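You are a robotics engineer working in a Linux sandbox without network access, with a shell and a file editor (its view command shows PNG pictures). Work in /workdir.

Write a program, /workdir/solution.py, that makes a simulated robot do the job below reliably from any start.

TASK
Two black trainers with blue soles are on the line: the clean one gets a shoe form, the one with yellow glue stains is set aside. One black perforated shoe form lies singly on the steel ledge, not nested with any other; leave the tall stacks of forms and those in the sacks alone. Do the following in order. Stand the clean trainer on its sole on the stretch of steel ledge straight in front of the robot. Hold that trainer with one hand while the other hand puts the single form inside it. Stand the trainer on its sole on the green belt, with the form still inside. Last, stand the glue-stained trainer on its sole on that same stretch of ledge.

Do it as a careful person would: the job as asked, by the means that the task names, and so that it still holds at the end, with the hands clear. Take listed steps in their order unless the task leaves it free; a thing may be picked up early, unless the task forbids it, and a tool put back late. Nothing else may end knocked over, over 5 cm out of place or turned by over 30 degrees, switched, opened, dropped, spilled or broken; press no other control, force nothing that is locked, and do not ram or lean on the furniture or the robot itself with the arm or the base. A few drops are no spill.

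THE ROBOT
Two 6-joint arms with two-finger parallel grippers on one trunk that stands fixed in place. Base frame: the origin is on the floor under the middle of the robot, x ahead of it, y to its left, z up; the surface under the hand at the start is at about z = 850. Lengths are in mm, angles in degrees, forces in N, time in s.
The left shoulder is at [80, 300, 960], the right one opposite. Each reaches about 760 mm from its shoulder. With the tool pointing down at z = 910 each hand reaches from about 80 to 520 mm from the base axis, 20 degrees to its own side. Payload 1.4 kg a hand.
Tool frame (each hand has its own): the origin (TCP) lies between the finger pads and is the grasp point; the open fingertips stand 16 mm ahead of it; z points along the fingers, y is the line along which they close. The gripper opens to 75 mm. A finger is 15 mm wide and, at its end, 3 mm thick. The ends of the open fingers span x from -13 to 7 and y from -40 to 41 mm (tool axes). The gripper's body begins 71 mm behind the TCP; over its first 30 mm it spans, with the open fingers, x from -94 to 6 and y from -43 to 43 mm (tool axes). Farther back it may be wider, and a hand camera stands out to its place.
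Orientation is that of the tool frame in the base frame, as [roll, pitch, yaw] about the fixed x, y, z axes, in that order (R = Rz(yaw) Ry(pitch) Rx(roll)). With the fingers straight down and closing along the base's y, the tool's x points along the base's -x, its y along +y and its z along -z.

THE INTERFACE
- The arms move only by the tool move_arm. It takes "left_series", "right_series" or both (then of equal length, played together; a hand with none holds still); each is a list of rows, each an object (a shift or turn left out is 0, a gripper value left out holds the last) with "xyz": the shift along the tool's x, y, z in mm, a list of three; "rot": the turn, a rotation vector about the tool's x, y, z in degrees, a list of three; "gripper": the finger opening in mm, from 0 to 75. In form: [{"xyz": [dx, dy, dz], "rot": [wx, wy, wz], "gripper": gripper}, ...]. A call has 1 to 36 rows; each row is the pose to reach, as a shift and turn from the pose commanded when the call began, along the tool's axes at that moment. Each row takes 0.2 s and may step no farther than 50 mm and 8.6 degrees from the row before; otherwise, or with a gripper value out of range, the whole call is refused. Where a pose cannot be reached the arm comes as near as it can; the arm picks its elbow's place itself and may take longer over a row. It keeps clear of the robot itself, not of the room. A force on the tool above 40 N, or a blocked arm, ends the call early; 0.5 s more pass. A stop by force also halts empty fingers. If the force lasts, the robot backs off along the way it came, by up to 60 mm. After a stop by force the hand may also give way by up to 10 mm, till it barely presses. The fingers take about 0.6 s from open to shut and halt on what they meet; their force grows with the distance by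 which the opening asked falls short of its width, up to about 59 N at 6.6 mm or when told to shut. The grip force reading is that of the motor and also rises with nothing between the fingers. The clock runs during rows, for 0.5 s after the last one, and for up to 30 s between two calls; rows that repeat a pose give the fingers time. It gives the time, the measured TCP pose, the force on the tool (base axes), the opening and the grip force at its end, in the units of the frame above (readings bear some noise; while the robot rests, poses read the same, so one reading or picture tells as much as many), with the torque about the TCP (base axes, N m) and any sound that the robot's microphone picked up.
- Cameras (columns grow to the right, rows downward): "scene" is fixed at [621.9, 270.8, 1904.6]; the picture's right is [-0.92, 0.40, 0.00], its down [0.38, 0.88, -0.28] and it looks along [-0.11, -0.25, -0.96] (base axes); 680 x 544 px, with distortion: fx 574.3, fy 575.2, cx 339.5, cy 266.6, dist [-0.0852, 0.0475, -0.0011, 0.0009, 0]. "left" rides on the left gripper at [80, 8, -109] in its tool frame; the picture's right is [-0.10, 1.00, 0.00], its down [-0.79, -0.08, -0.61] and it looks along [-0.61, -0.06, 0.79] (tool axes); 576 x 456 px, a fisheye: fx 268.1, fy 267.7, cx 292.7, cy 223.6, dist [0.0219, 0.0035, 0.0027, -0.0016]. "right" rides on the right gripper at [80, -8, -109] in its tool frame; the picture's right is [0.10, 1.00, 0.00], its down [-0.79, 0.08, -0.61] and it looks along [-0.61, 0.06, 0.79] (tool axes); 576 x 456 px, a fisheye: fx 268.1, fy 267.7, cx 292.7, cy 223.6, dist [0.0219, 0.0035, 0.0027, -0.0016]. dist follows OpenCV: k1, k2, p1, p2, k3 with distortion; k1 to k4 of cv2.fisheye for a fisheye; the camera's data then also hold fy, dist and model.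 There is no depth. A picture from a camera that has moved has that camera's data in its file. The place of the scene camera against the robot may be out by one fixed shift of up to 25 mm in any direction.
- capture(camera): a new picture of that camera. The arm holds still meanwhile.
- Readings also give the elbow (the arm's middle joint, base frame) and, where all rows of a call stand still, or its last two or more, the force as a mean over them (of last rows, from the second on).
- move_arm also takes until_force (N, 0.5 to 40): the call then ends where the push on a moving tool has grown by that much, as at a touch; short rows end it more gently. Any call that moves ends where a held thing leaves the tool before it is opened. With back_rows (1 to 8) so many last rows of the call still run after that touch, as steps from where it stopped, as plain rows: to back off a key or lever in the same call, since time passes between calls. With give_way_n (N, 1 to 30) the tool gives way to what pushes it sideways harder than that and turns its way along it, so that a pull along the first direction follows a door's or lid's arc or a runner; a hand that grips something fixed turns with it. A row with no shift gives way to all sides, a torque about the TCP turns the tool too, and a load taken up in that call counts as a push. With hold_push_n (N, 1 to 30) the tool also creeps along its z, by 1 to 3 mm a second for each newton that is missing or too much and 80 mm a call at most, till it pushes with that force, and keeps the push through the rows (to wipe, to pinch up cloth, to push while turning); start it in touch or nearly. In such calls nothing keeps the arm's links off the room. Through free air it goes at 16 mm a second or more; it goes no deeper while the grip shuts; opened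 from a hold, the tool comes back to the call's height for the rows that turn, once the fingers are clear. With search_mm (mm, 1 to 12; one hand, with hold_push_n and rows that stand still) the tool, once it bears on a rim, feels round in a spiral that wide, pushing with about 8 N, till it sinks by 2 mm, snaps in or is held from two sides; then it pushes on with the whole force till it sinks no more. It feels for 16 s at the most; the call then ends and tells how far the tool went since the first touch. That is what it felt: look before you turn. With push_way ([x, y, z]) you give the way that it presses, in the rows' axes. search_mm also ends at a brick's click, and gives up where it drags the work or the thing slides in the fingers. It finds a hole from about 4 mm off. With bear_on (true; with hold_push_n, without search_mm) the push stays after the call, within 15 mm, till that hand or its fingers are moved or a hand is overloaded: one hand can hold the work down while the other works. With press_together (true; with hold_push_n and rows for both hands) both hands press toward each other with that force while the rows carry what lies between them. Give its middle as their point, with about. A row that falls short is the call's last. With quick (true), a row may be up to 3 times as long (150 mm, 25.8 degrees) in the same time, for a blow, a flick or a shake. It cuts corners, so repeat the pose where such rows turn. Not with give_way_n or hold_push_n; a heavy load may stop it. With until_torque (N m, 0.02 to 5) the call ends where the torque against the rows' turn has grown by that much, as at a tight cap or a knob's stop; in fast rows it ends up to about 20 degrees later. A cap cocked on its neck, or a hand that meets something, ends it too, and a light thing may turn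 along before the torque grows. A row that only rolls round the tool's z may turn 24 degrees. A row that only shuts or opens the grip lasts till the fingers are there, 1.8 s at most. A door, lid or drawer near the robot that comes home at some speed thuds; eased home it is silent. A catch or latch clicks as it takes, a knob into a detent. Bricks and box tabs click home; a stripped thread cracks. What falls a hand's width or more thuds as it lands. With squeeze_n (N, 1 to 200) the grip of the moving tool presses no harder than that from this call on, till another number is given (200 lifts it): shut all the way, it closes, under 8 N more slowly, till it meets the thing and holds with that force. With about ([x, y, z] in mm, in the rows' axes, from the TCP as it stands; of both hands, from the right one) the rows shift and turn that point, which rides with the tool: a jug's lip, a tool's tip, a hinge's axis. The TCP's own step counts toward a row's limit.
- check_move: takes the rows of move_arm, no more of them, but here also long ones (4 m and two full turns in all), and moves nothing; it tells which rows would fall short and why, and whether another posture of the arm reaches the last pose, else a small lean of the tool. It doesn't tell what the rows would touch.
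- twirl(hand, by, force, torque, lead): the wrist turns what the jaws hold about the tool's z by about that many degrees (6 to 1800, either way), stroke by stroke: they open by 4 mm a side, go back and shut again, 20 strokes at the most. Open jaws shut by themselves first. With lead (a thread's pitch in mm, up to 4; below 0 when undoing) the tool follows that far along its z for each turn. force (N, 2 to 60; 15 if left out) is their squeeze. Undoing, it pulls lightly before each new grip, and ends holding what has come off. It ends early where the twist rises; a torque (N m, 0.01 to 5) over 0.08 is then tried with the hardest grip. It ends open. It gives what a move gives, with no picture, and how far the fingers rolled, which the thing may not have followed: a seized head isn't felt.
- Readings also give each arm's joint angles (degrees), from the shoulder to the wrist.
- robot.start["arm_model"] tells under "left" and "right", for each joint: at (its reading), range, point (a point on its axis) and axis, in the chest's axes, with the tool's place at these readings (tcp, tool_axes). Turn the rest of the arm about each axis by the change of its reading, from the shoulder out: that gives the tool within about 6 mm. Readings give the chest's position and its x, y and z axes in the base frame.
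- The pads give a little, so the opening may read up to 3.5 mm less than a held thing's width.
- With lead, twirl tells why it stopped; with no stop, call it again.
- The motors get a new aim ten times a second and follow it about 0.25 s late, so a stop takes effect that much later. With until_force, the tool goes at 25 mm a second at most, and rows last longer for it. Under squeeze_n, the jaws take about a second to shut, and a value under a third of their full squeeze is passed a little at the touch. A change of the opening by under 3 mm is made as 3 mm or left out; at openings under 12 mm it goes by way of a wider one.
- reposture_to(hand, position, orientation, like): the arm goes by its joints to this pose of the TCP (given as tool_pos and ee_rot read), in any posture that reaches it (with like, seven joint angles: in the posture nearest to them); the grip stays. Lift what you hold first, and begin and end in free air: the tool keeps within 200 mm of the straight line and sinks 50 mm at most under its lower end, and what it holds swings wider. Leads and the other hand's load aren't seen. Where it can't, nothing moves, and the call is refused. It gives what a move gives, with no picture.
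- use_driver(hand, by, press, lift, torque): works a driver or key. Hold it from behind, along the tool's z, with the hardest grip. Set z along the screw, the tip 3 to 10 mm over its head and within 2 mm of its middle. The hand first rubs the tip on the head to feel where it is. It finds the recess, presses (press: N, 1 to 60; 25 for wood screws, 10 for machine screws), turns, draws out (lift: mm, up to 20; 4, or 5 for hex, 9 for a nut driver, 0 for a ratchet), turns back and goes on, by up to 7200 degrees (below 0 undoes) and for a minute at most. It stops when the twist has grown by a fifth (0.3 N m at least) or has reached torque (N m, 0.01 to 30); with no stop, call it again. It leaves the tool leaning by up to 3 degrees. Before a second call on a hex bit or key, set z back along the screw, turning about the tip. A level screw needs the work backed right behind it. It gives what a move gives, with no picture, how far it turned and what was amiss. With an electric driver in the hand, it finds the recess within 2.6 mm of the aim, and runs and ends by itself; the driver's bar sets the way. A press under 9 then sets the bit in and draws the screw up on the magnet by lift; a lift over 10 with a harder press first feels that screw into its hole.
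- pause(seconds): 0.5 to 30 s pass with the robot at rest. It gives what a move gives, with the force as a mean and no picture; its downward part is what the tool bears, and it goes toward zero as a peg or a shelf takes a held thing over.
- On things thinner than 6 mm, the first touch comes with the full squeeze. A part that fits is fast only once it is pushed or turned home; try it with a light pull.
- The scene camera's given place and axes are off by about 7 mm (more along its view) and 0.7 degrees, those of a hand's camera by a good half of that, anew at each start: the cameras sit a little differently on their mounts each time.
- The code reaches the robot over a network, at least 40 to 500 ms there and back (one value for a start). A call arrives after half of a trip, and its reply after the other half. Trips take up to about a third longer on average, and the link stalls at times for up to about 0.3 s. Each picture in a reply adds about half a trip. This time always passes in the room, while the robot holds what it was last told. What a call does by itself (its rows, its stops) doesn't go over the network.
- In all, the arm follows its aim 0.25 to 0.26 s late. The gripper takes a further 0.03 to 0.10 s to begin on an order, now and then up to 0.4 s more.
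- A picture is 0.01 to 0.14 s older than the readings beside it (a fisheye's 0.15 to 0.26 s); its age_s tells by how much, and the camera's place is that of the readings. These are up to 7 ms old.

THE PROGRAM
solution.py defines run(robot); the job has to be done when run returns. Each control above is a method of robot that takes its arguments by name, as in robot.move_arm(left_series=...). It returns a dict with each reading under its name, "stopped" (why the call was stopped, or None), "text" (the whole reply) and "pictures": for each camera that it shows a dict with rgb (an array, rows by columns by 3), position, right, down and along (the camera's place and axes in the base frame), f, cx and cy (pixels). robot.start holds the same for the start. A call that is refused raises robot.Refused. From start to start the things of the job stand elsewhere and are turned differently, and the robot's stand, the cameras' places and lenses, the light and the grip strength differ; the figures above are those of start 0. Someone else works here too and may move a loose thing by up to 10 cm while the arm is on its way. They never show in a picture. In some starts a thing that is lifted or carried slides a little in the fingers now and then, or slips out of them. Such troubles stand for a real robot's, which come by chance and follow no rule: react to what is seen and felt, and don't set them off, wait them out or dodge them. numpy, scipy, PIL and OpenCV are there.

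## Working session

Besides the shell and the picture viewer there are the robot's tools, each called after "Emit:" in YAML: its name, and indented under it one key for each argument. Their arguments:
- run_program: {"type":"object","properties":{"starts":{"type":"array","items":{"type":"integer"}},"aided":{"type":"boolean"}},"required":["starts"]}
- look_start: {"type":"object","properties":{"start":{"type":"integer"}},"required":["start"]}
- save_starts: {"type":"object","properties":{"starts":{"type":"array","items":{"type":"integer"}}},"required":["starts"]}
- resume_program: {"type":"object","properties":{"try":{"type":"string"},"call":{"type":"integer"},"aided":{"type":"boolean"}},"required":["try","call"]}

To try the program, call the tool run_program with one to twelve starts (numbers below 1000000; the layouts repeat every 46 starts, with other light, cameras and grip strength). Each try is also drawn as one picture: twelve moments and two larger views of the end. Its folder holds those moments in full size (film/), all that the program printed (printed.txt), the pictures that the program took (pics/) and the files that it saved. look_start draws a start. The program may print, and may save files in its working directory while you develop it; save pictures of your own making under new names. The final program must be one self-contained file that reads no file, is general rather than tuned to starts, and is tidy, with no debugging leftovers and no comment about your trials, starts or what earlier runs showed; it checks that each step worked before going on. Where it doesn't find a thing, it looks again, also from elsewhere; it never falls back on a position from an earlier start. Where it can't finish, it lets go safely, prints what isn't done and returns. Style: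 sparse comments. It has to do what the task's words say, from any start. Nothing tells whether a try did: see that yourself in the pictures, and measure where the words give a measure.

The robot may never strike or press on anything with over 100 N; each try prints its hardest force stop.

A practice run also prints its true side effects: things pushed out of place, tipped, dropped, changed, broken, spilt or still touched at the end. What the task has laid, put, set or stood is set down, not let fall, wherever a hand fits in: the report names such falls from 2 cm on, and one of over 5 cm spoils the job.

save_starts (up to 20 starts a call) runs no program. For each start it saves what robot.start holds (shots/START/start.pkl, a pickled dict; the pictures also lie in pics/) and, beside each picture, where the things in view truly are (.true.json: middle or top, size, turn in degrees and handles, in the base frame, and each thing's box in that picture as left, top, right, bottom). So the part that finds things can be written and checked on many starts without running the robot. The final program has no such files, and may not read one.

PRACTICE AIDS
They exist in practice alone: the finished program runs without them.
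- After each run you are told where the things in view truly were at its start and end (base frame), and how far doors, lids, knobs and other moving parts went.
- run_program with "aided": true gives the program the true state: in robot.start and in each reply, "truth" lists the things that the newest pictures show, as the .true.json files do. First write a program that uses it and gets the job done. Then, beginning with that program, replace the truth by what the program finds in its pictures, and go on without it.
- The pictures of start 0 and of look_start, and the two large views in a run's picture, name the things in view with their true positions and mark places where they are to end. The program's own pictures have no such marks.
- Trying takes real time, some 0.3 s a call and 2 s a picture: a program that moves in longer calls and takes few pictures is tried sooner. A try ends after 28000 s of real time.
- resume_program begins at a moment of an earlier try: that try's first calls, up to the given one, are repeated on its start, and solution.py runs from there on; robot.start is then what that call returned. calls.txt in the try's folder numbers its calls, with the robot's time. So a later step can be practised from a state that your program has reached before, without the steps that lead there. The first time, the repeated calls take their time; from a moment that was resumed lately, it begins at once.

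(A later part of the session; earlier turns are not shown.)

```bash
cd /workdir; ls; wc -l src/*.py dev/hooks.py; cat dev/mk.sh
```

```text
dev
pics
runs
shots
solution.py
src
start0
view
  237 src/a_kin.py
  295 src/b_vis.py
  141 src/bb_find.py
  283 src/bc_plan.py
  151 src/c_arm.py
  327 src/d_job.py
  238 dev/hooks.py
 1672 total
#!/bin/sh
cd /workdir; cat src/*.py $* > solution.py; python -c "import solution"
```

```bash
cd /workdir; cat src/a_kin.py src/b_vis.py
```

```text
"""Puts the single shoe form into the clean trainer and sets the glue-stained trainer aside.

Lengths are in mm, angles in degrees, poses are 4 x 4 matrices. A trainer's or form's own frame
lies in the middle of its underside, with x toward the toe.
"""
from contextlib import suppress
from copy import copy
from itertools import cycle, product

import cv2
import numpy as np
from scipy.interpolate import CubicSpline
from scipy.spatial.transform import Rotation as Rot

SIDE = {"left": 1, "right": -1}
TABLE = 850.0
X, Y, Z = range(3)


class Setback(Exception):
    """A step did not work out."""


# ---------------------------------------------------------------- poses and kinematics

def shift(x=0.0, y=0.0, z=0.0):
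    T = np.zeros(np.broadcast(x, y, z).shape + (4, 4)) + np.eye(4)
    T[..., 0, 3], T[..., 1, 3], T[..., 2, 3] = x, y, z
    return T


def spin(axis, angle):
    a, i, j = np.radians(angle), (axis + 1) % 3, (axis + 2) % 3
    T = np.zeros(np.shape(a) + (4, 4)) + np.eye(4)
    T[..., i, i] = T[..., j, j] = np.cos(a)
    T[..., j, i], T[..., i, j] = np.sin(a), -np.sin(a)
    return T


def pose(R, p):
    T = shift(*p)
    T[:3, :3] = R
    return T


def inv(T):
    return np.linalg.inv(T)


def place(T, points):
    return np.asarray(points) @ np.swapaxes(T[..., :3, :3], -1, -2) + T[..., None, :3, 3]


def stand(x, y, heading, z=TABLE):
    return shift(x, y, z) @ spin(Z, heading)


def tool(x, y, z, azimuth, pitch, roll=0.0):
    """Fingers toward the azimuth, pitched below level; at roll 0 they close level, camera below."""
    return shift(x, y, z) @ spin(Z, azimuth) @ spin(Y, 90 + pitch) @ spin(Z, roll)


def heading(T):
    return np.degrees(np.arctan2(T[..., 1, 0], T[..., 0, 0]))


def tilt(T):
    return np.degrees(np.arccos(np.clip(T[..., 2, 2], -1, 1)))


def wrap(angle):
    return (angle + 180) % 360 - 180


def turned(A, B):
    return np.degrees(Rot.from_matrix(B[..., :3, :3] @ np.swapaxes(A[..., :3, :3], -1, -2)).as_rotvec())


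def apart(A, B):
    return np.linalg.norm(A[..., :3, 3] - B[..., :3, 3], axis=-1), np.linalg.norm(turned(A, B), axis=-1)


def blend(A, B, shares):
    v = np.radians(turned(A, B))
    return np.array([pose(Rot.from_rotvec(v * s).as_matrix() @ A[:3, :3], (1 - s) * A[:3, 3] + s * B[:3, 3])
                     for s in shares])


def straight(A, B, step=25.0):
    distance, angle = apart(A, B)
    n = int(max(distance / step, angle / min(6, step / 3))) + 1
    return blend(A, B, np.arange(1, n + 1) / n)


UPPER_ARM, FOREARM, ELBOW_BEND, WRIST = 264.0, 252.2, 13.76, 73.8
FLANGE = shift(43.3, 0, 166.7)
LOW = np.array([-148.0, -88, 2, -88, -88, -118])
HIGH = np.array([173.0, 118, 175, 88, 88, 118])


def arm_base(hand):
    return np.array([60.0, 300 * SIDE[hand], 960])


def forward(hand, q):
    """The poses of the tool, the wrist, the forearm and the upper arm."""
    q = np.moveaxis(q, -1, 0)
    upper = shift(*arm_base(hand)) @ spin(Z, q[0]) @ shift(20) @ spin(Y, q[1])
    fore = upper @ shift(z=UPPER_ARM) @ spin(Y, q[2])
    wrist = fore @ spin(Y, -ELBOW_BEND) @ shift(z=FOREARM) @ spin(Y, q[3] + ELBOW_BEND)
    return wrist @ shift(z=WRIST) @ spin(X, -q[4]) @ spin(Z, q[5]) @ FLANGE, wrist, fore, upper


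def inverse(hand, T):
    """Joint angles, and how far (mm or degrees) they are from the arm's limits; negative beyond them."""
    palm = T @ inv(FLANGE)
    x, y, z = np.moveaxis(palm[..., :3, 3] - arm_base(hand), -1, 0)
    swing = np.degrees(np.arctan2(y, x))
    R = spin(Z, -swing) @ palm
    yaw = np.degrees(np.arcsin(np.clip(R[..., 1, 2], -1, 1)))
    pitch = np.arctan2(R[..., 0, 2], R[..., 2, 2]) % (2 * np.pi)
    roll = heading(spin(X, yaw) @ spin(Y, -np.degrees(pitch)) @ R)
    r, h = np.hypot(x, y) - 20 - WRIST * np.sin(pitch), z - WRIST * np.cos(pitch)
    bend = np.arccos(np.clip((r * r + h * h - UPPER_ARM**2 - FOREARM**2) / (2 * UPPER_ARM * FOREARM), -1, 0.978))
    lean = np.degrees(np.arctan2(r, h) - np.arctan2(FOREARM * np.sin(bend), UPPER_ARM + FOREARM * np.cos(bend)))
    elbow = np.degrees(bend) + ELBOW_BEND
    q = np.stack([swing, lean, elbow, np.degrees(pitch) - lean - elbow, yaw, roll], -1)
    return q, np.minimum(UPPER_ARM + FOREARM - 2 - np.hypot(r, h), np.minimum(q - LOW, HIGH - q).min(-1))


def attainable(hand, T):
    return forward(hand, np.clip(inverse(hand, T)[0], LOW + 0.5, HIGH - 0.5))[0]


# ---------------------------------------------------------------- collisions and routes

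FINGER_BALLS = np.array([(-1, 2, 9, 8), (-7, 4, -12, 14), (-14, 8, -36, 19), (-8, 12, -58, 18), (-50, 8, -58, 22)], float)
HAND_BALLS = np.array([(-18, 22, -88, 26), (-18, -22, -88, 26), (-68, 22, -88, 28), (-68, -22, -88, 28),
                       (-43, 0, -128, 34), (80, 0, -113, 22), (45, 0, -128, 16), (10, 0, -135, 16)], float)
LINK_BALLS = [np.array([(0, 0, 37, 38), (0, 0, 74, 37), (-45, 0, 74, 35)], float),
              np.array([(0, 0, 0, 47), (-50, 0, 35, 50), (-60, 0, 85, 37), (-60, 0, 125, 33), (-60, 0, 165, 33),
                        (-60, 0, 205, 36), (-60, 0, 245, 41)], float),
              np.array([(0, 0, 140, 32), (0, 0, 205, 38)], float)]
ARM_BALLS = len(HAND_BALLS) + sum(map(len, LINK_BALLS))


def balls(hand, q, gap, load=np.zeros((0, 4))):
    """Centres and radii of balls that cover the arm, those of the fingers and their load first."""
    finger = FINGER_BALLS + [0, gap / 2, 0, 0]
    groups = [np.r_[finger, finger * [1, -1, 1, 1], load, HAND_BALLS], *LINK_BALLS]
    centres = [place(T, group[:, :3]) for T, group in zip(forward(hand, q), groups)]
    return np.concatenate(centres, -2), np.concatenate(groups)[:, 3]


def between(one, other):
    (a, a_radii), (b, b_radii) = one, other
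    squares = (a * a).sum(-1)[..., None] + (b * b).sum(-1)[..., None, :] - 2 * a @ np.swapaxes(b, -1, -2)
    return (np.sqrt(np.maximum(squares, 0)) - a_radii[:, None] - b_radii).min((-1, -2))


def distance_to(blocks, T, points):
    """Distance to a thing at T. Each of its upright blocks is (back, front, radius, top) along its x."""
    x, y, z = np.moveaxis(place(inv(T), points), -1, 0)
    nearest = np.inf
    for back, front, radius, top in blocks:
        side, over = np.sqrt((x - np.clip(x, back, front))**2 + y * y) - radius, z - top
        outside = np.sqrt(np.maximum(side, 0)**2 + np.maximum(over, 0)**2)
        nearest = np.minimum(nearest, outside + np.minimum(np.maximum(side, over), 0))
    return nearest


def route(start, goal, room, low, high, scale, margin):
    """Corners of a path from start to goal on which room(states) keeps the margin, or None."""
    ends = np.array([start, goal])
    at_ends = room(ends)

    def free(a, b):
        states = np.linspace(a, b, int(np.abs((b - a) * scale).max() / 14) + 2)
        away = np.linalg.norm((states[:, None] - ends) * scale, axis=-1)
        return (room(states) >= np.minimum(margin, (at_ends - 2 + 0.08 * away).min(1))).all()

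    if free(start, goal):
        return [start, goal]
    rng = np.random.default_rng(0)
    trees = [([start], [None]), ([goal], [None])]

    def grow(tree, target, longest):
        nodes, parents = tree
        distance = np.linalg.norm((np.array(nodes) - target) * scale, axis=1)
        k = int(np.argmin(distance))
        new = nodes[k] + (target - nodes[k]) * min(1, longest / max(distance[k], 1e-6))
        if not free(nodes[k], new):
            return False
        nodes.append(new)
        parents.append(k)
        return True

    def branch(tree):
        k, nodes = len(tree[0]) - 1, []
        while k is not None:
            nodes.append(tree[0][k])
            k = tree[1][k]
        return nodes

    for i in range(1500):
        near = start + (goal - start) * rng.random() + rng.normal(size=len(start)) * (40 + i / 3) / scale
        one, other = trees[i % 2], trees[1 - i % 2]
        if grow(one, np.clip(near, low, high), 90) and grow(other, one[0][-1], np.inf):
            path = branch(trees[0])[::-1] + branch(trees[1])[1:]
            break
    else:
        return None
    for _ in range(60):
        if len(path) > 2:
            i, j = np.sort(rng.choice(len(path) - 1, 2, replace=False))
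            a, b = (path[k] + (path[k + 1] - path[k]) * rng.random() for k in (i, j))
            if j > i + 1 and free(path[i], path[j + 1]):
                path[i + 1:j + 1] = []
            elif free(a, b):
                path[i + 1:j + 1] = [a, b]
    corners = [0]
    while corners[-1] < len(path) - 1:
        k = corners[-1]
        corners.append(next((j for j in range(len(path) - 1, k + 1, -1) if free(path[k], path[j])), k + 1))
    return [path[k] for k in corners]


def rows_along(corners, to_pose, step=30.0):
    """Tool poses along a path in short steps, slower at its corners."""
    path = []
    for a, b in zip(corners, corners[1:]):
        fine = to_pose(np.linspace(a, b, 21))
        distance, angle = apart(fine[:-1], fine[1:])
        n = int(20 * max(distance.max() / step, angle.max() / (step / 4.6))) + 1
        shares = np.r_[0.4, np.arange(n) + 1, n + 0.6, n + 1] / (n + 1)
        path += list(to_pose(a + np.outer(shares, b - a)))
    return path


# ---------------------------------------------------------------- pictures and outlines

BLACK, BLUE, WHITE, MIXED, HIDDEN = 1, 2, 3, 4, 5


class Camera:
    def __init__(self, pic):
        self.rgb = pic["rgb"]
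        self.f = np.array([pic["f"], pic.get("fy", pic["f"])])
        self.c = np.array([pic["cx"], pic["cy"]])
        self.k = np.array(pic.get("dist", np.zeros(5)), float)
        self.fisheye = pic.get("model") == "fisheye"
        axes = np.array([pic["right"], pic["down"], pic["along"]], float).T
        self.T = pose(Rot.from_matrix(axes).as_matrix(), pic["position"])
        self.pivot = self.T[:3, 3]
        self.img = cv2.GaussianBlur(self.rgb.astype(np.float32), (0, 0), 0.7)
        self.cues = cues(self.img)
        self.blind = np.zeros(self.rgb.shape[:2], np.uint8)
        if self.fisheye:
            y, x = np.indices(self.blind.shape)
            self.blind[np.hypot(x - self.c[0], y - self.c[1]) > 1.12 * self.f[0]] = 1

    def pixels(self, P):
        k = self.k
        if self.fisheye:
            r = np.hypot(P[..., 0], P[..., 1]) + 1e-9
            a = np.minimum(np.arctan2(r, P[..., 2]), 1.7)
            s = a * a
            n = P[..., :2] * (a * (1 + s * (k[0] + s * (k[1] + s * (k[2] + s * k[3])))) / r)[..., None]
        else:
            x, y = P[..., 0] / P[..., 2], P[..., 1] / P[..., 2]
            s = x * x + y * y
            m = 1 + s * (k[0] + s * (k[1] + s * k[4]))
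            n = np.stack([x * m + 2 * k[2] * x * y + k[3] * (s + 2 * x * x),
                          y * m + k[2] * (s + 2 * y * y) + 2 * k[3] * x * y], -1)
        return n * self.f + self.c

    def project(self, P):
        return self.pixels(place(inv(self.T), P))

    def moved(self, error):
        """The camera's pose if its carrier is turned and shifted by this much."""
        return shift(*self.pivot) @ nudge(error) @ shift(*-self.pivot) @ self.T

    def lookup(self, mask, P, unseen):
        """The mask's values at these points of the room."""
        uv = np.round(self.project(P)).astype(int)
        u, v = np.moveaxis(np.clip(uv, 0, np.array(mask.shape[::-1]) - 1), -1, 0)
        return np.where((u == uv[..., 0]) & (v == uv[..., 1]) & (self.blind[v, u] == 0), mask[v, u], unseen)

    def ray(self, uv):
        uv = np.asarray(uv, float).reshape(-1, 1, 2)
        K = np.array([[self.f[0], 0, self.c[0]], [0, self.f[1], self.c[1]], [0, 0, 1]])
        n = (cv2.fisheye.undistortPoints if self.fisheye else cv2.undistortPoints)(uv, K, self.k)[:, 0]
        return np.c_[n, np.ones(len(n))] @ self.T[:3, :3].T

    def on_plane(self, uv, z):
        d = self.ray(uv)
        return self.T[:3, 3] + d * ((z - self.T[2, 3]) / d[:, 2:])


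def sample(img, uv):
    uv = uv.astype(np.float32)
    return cv2.remap(img, uv[..., 0], uv[..., 1], cv2.INTER_LINEAR, borderMode=cv2.BORDER_REPLICATE)


def cues(rgb):
    r, g, b = rgb[..., 0], rgb[..., 1], rgb[..., 2]
    return {BLACK: -np.log(np.maximum(np.maximum(r, g), b) + 12),
            BLUE: 2 * (b - 0.6 * r - 0.4 * g) / (b + 0.6 * r + 0.4 * g + 30),
            WHITE: np.log(np.minimum(np.minimum(r, g), b) + 12)}


class Mesh:
    """Quads between closed rings of points, each quad with a colour class."""

    def __init__(self, parts):
        points, quads, labels, self.part = [], [], [], []
        for n, (rings, label) in enumerate(parts):
            rings = np.asarray(rings, float)
            i = np.arange(rings[..., 0].size).reshape(rings.shape[:2]) + sum(map(len, points))
            j = np.roll(i, -1, 1)
            quads.append(np.stack([i[:-1], i[1:], j[1:], j[:-1]], -1).reshape(-1, 4))
            labels.append(np.broadcast_to(label, i[:-1].shape).ravel())
            points.append(rings.reshape(-1, 3))
        self.points, self.quads, self.labels = map(np.concatenate, (points, quads, labels))
        sides = {}
        for f, quad in enumerate(self.quads):
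            for a, b in zip(quad, np.roll(quad, -1)):
                sides.setdefault((min(a, b), max(a, b)), []).append(f)
        self.edges = np.array(list(sides))
        self.sides = np.array([(f[0], f[-1]) for f in sides.values()])

    def draw(self, cam, T):
        """Face numbers (from 1) as the camera sees the mesh at T, in the camera's frame."""
        P = place(T, self.points)
        uv, Q = cam.pixels(P), P[self.quads]
        mid = Q.mean(1)
        front = np.einsum("ij,ij->i", np.cross(Q[:, 2] - Q[:, 0], Q[:, 3] - Q[:, 1]), mid) < 0
        depth = np.linalg.norm(mid, axis=1)
        faces = np.zeros(cam.rgb.shape[:2], np.uint16)
        corners = np.round(uv * 16).astype(np.int32)[self.quads]
        for f in np.argsort(-depth):
            if front[f] and mid[f, 2] > 0:
                cv2.fillConvexPoly(faces, corners[f], int(f) + 1, shift=4)
        return faces, uv, front, depth

    def outline(self, cam, T):
        """Visible edges between colour classes: edge, picture normal, cue, sign and length."""
        faces, uv, front, depth = self.draw(cam, T)
        a, b = self.sides.T
        e = np.flatnonzero((front[a] != front[b]) | (front[a] & ((a == b) | (self.labels[a] != self.labels[b]))))
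        face = np.where(front[a[e]], a[e], b[e])
        p, q = uv[self.edges[e, 0]], uv[self.edges[e, 1]]
        mid, length = (p + q) / 2, np.linalg.norm(p - q, axis=1)
        normal = (p - q)[:, ::-1] * [1, -1] / (length[:, None] + 1e-9)
        normal *= np.sign(np.einsum("ij,ij->i", mid - uv[self.quads[face]].mean(1), normal))[:, None]
        label = np.r_[0, self.labels][faces]
        label[cam.blind > 0] = HIDDEN
        size = np.array(faces.shape[::-1])
        at = lambda img, s: img[tuple(np.clip(np.round(mid + s * normal), 0, size - 1).astype(int).T[::-1])]
        inner, outer = self.labels[face], at(label, 2.2)
        seen = (np.abs(np.r_[0, depth][at(faces, -0.5)] - depth[face]) < 25) & (at(label, -1.5) == inner)
        seen &= (outer != inner) & (outer < MIXED) & (inner < MIXED) & (at(label, 4) != HIDDEN)
        seen &= (mid > 4).all(1) & (mid < size - 5).all(1) & (length > 0.3)
        cue = np.maximum(inner, outer)
        return e[seen], normal[seen], cue[seen], np.where(cue == inner, 1, -1)[seen], length[seen]


def find_edges(cam, mid, normal, cue, sign, reach):
    """Distance along each normal to the nearest strong edge of the right kind, and its strength."""
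    s = np.arange(-reach - 2, reach + 2.1, 0.5)
    line = mid[:, None] + s[:, None] * normal[:, None]
    side = normal[:, None, ::-1] * [1, -1]
    rgb = sum(sample(cam.img, line + t * side) for t in (-1, 0, 1)) / 3
    c = cues(rgb)
    c = np.choose(cue[:, None] - 1, [c[BLACK], c[BLUE], c[WHITE]]) * sign[:, None]
    gate = np.clip((c[:, :-8] - c[:, 8:]) / 0.35, 0, 1)
    slope = np.linalg.norm(rgb[:, 2:-6] - rgb[:, 6:-2], axis=2)
    s = s[4:-4]
    peak = (slope >= np.roll(slope, 1, 1)) & (slope > np.roll(slope, -1, 1))
    peak[:, [0, -1]] = False
    strength = peak * gate * np.minimum(slope / 25, 1)
    k = np.clip(np.argmax(strength * (1 + slope / 200) * np.exp(-(s / reach) ** 2), 1), 1, len(s) - 2)
    i = np.arange(len(k))
    a, b, c = slope[i, k - 1], slope[i, k], slope[i, k + 1]
    return s[k] + 0.25 * np.clip((c - a) / np.maximum(2 * b - a - c, 1e-6), -1, 1), strength[i, k]


def measure(view, x, reach):
    """How far the picture's edges lie from the outline as a function of x, their strengths and lengths."""
    cam, mesh, model = view
    e, normal, cue, sign, length = mesh.outline(cam, model(x))
    if len(e) < 12:
        return lambda v: np.zeros(1), np.zeros(1), np.ones(1)
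    P = mesh.points[mesh.edges[e]].mean(1)
    mid = cam.pixels(place(model(x), P))
    found, strength = find_edges(cam, mid, normal, cue, sign, reach)
    return lambda v: found + ((mid - cam.pixels(place(model(v), P))) * normal).sum(1), strength, length


def refine(views, x, sigma, reaches=(8, 6, 4, 3, 2.5, 2.5), centre=None):
    """Fits x so that in each view (camera, mesh, model) the mesh at model(x) lies on the picture's edges.
    Returns x and for each view the share of the outline that fits."""
    x, sigma = np.array(x, float), np.asarray(sigma, float)
    centre = x.copy() if centre is None else centre
    for reach in reaches:
        parts = [measure(view, x, reach) for view in views]
        misses = lambda v: np.concatenate([miss(v) for miss, _, _ in parts])
        weight = np.concatenate([strength * np.minimum(length, 12) / 12 for _, strength, length in parts])
        r = misses(x)
        J = np.stack([(r - misses(x + d)) / 0.05 for d in np.eye(len(x)) * 0.05], 1)
        for _ in range(3):
            w = weight / (1 + (r / (0.3 * reach)) ** 2) / (0.25 * reach)
            x += np.linalg.solve(J.T * w @ J + np.diag(sigma**-2), J.T @ (w * r) - (x - centre) / sigma**2)
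            r = misses(x)
    return x, np.array([np.average((np.abs(miss(x)) < 1.6) & (strength > 0.25), weights=length)
                        for miss, strength, length in parts])


def slide(view, x, sigma, radius, step=2):
    """Slides the mesh's outline over the picture to where it fits best. Returns x and the score there."""
    cam, mesh, model = view
    sigma = np.asarray(sigma, float)
    e, normal, cue, sign, length = mesh.outline(cam, model(x))
    if len(e) < 12:
        return x, 0.0
    P = mesh.points[mesh.edges[e]].mean(1)
    at = lambda v: cam.pixels(place(model(v), P))
    g = np.arange(-(radius // step), radius // step + 1) * step
    shifts = np.stack(np.meshgrid(g, g), -1).reshape(-1, 2)
    score = np.zeros(len(shifts))
    mid = at(x)
    for kind in np.unique(cue):
        m = cue == kind
        spot, out = mid[m] + shifts[:, None], normal[m] * sign[m, None] * (1 + step)
        drop = sample(cam.cues[kind], spot - out) - sample(cam.cues[kind], spot + out)
        score += np.clip(drop / 0.5, -0.5, 1) @ length[m] / length.sum()
    k = np.argmax(score * (1 - 0.1 * (shifts**2).sum(1) / radius**2))
    target, start = (mid + shifts[k]).ravel(), x
    for _ in range(3):
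        now = at(x).ravel()
        J = np.stack([(at(x + d).ravel() - now) / 0.05 for d in np.eye(len(x)) * 0.05], 1)
        w = 2 / len(P)
        x = x + np.linalg.solve(w * J.T @ J + np.diag(sigma ** -2.0), w * J.T @ (target - now) - (x - start) / sigma**2)
    return x, score[k]


def ring(half, n=3):
    """A smooth closed ring from its left half, given from the heel to the toe."""
    half = np.asarray(half, float)
    loop = np.r_[half, half[-2:0:-1] * [1, -1, 1], half[:1]]
    return CubicSpline(np.arange(len(loop)), loop, bc_type="periodic")(np.arange(0, len(loop) - 1 - 1e-6, 1 / n))


def circle(r, z, n=12):
    a = np.arange(n) * -2 * np.pi / n
    return np.c_[r * np.cos(a), r * np.sin(a), np.full(n, z)]


def trainer_mesh(table):
    rings = np.array([ring(np.transpose(r)) for r in table])
    floor = lambda r: r * [1, 0, 1]
    x = (rings[2, :, 0] + np.roll(rings[2, :, 0], -1)) / 2
    label = np.full((len(rings) + 1, len(x)), BLACK)
    label[:3] = label[-1] = BLUE
    label[3, (x > -103) & (x < 112)] = MIXED
    dial = np.array([circle(r, z) for r, z in ((12.5, -5), (12.5, 5), (0, 5))]) @ spin(Y, 8)[:3, :3].T + [48.8, 0, 81]
    tongue = ring([(-28, 0, 55), (-24, 16, 55), (-10, 28, 56), (10, 29, 63), (27, 19, 70), (32, 0, 74)], 2)
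    tab = [[(x - 2, y, z), (x + 2, y, z + 1), (x + 2, -y, z + 1), (x - 2, -y, z)]
           for x, y, z in ((-118, 6, 84), (-127, 6, 106), (-127, 0, 107))]
    return Mesh([([floor(rings[0]), *rings, floor(rings[-1])], label), (dial, WHITE), ([tongue, floor(tongue)], BLACK), (tab, BLACK)])


def form_mesh(table, bulge=(0.8, 0.9)):
    x, w, h = CubicSpline(np.arange(table.shape[1]), table, axis=1)(np.arange(0, table.shape[1] - 0.9, 0.5))[:, :, None]
    a = np.radians(np.linspace(0, 180, 13))
    y = np.sign(np.cos(a)) * np.abs(np.cos(a)) ** bulge[0]
    y, z = w * np.r_[1, y, -1], 4 + (h - 4) * np.r_[0, np.abs(np.sin(a)) ** bulge[1], 0]
    z[:, [0, -1]] = 0
    rings = np.stack(np.broadcast_arrays(x, y, z), -1)
    label = np.full((len(rings), rings.shape[1]), BLACK)
    label[0] = label[:, -1] = MIXED
    return Mesh([([rings[0] * [1, 0, 1], *rings][::-1], label[::-1])])


def finger_mesh():
    z = np.linspace(16, -50, 19)
    back, front, thick, inner = (np.interp(-z, [-16, -12, 5, 22, 40, 50], row) for row in (
        [-8, -11, -24, -37, -51, -59], [4.9, 7.6, 3.4, 7.3, 6.7, 7.1], [-0.7, 1.5, 7.4, 8.8, 16.8, 20.9],
        [38.2, 37.8, 37.9, 38.4, 38.9, 38.4]))
    rings = np.stack([np.c_[front, inner, z], np.c_[front, inner + thick, z],
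                      np.c_[back, inner + 0.6 * thick, z], np.c_[back, inner, z]], 1)
    rings = np.r_[[0 * rings[0] + rings[0].mean(0)], rings]
    label = np.full((19, 4), BLACK)
    label[-1] = MIXED
    return Mesh([(rings, label), (rings[:, ::-1] * [1, -1, 1], label)])


def nudge(v):
    return pose(Rot.from_rotvec(np.radians(v[:3])).as_matrix(), v[3:])


def finger_points(gap):
    one = np.array([(5, 0, 17), (-8, 0, 17), (5, 3, 17), (6, 9, -5), (-24, 0, -5), (7, 23, -40), (8, 26, -62), (8, 0, -62), (-70, 0, -62)])
    return [(one + [0, gap / 2, 0]) * [1, s, 1] for s in (1, -1)]


def hide(cam, points, margin=3):
    """Marks what lies behind the hull of these points (camera frame) as not to be looked at."""
    mask = np.zeros_like(cam.blind)
    dense = (points[:, None] + points[None]).reshape(-1, 3) / 2
    dense = dense[dense[:, 2] > 5]
    if len(dense):
        cv2.fillConvexPoly(mask, cv2.convexHull(np.round(cam.pixels(dense)).astype(np.int32)), 1)
        cam.blind |= cv2.dilate(mask, np.ones((2 * margin + 1,) * 2, np.uint8))


# Trainer: x, y, z of nine half rings from the sole up, over the collar and down to the insole.
TRAINER = trainer_mesh([
    [[-124, -118, -103, -84, -55, -20, 15, 50, 86, 110, 123, 128], [0, 19, 31, 37, 36, 33, 38, 42, 39, 29, 15, 0], [12, 7, 1, 0, 0, 0, 0, 0, 5, 9, 13, 14]],
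    [[-126, -121, -108, -84, -55, -20, 15, 50, 86, 113, 126, 131], [0, 20, 35, 43, 43, 38, 44, 48, 45, 35, 19, 0], [18, 13, 8, 6, 5, 6, 5, 6, 10, 17, 21, 22]],
    [[-119, -115, -103, -84, -55, -20, 15, 50, 84, 108, 122, 127], [0, 18, 30, 37, 37, 35, 39, 43, 38, 27, 14, 0], [40, 40, 40, 38, 33, 29, 25, 23, 24, 29, 33, 36]],
    [[-119, -114, -102, -85, -55, -20, 15, 48, 79, 99, 111, 115], [0, 17, 30, 39, 41, 39, 40, 42, 37, 27, 14, 0], [60, 61, 60, 59, 60, 60, 60, 57, 53, 51, 51, 50]],
    [[-114, -110, -100, -84, -58, -28, 3, 32, 57, 70, 76, 78], [0, 16, 28, 35, 38, 39, 38, 35, 29, 21, 10, 0], [87, 85, 79, 72, 68, 69, 68, 66, 67, 67, 68, 67]],
    [[-115, -112, -101, -85, -60, -32, -5, 14, 26, 34, 38, 39], [0, 17, 30, 39, 41, 39, 38, 35, 27, 18, 10, 0], [93, 93, 87, 81, 75, 74, 74, 72, 74, 75, 77, 77]],
    [[-110, -108, -99, -84, -59, -32, -5, 11, 22, 28, 31, 32], [0, 16, 28, 35, 37, 38, 37, 31, 23, 16, 8, 0], [98, 98, 93, 87, 79, 80, 78, 72, 74, 75, 76, 76]],
    [[-103, -101, -94, -83, -60, -32, -5, 10, 20, 26, 29, 30], [0, 13, 21, 27, 32, 33, 34, 29, 21, 15, 7, 0], [93, 94, 89, 83, 77, 77, 75, 70, 70, 72, 73, 73]],
    [[-112, -109, -99, -85, -60, -32, -5, 10, 20, 26, 29, 30], [0, 15, 27, 34, 37, 35, 35, 34, 28, 18, 9, 0], [33, 31, 27, 24, 22, 22, 22, 22, 22, 23, 22, 22]],
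])
# Form: half width and height along its length.
FORM = form_mesh(np.array([[-62.3, -50.0, -32.0, -12.0, 10.0, 32.0, 48.0, 58.0, 62.5], [21.0, 25.5, 30.8, 33.7, 33.7, 30.5, 24.3, 15.4, 0.0], [37.5, 39.5, 38.3, 34.6, 28.3, 19.2, 9.8, 6.3, 3.3]]), (0.66, 2.1))
OPEN_FINGERS = finger_mesh()
```

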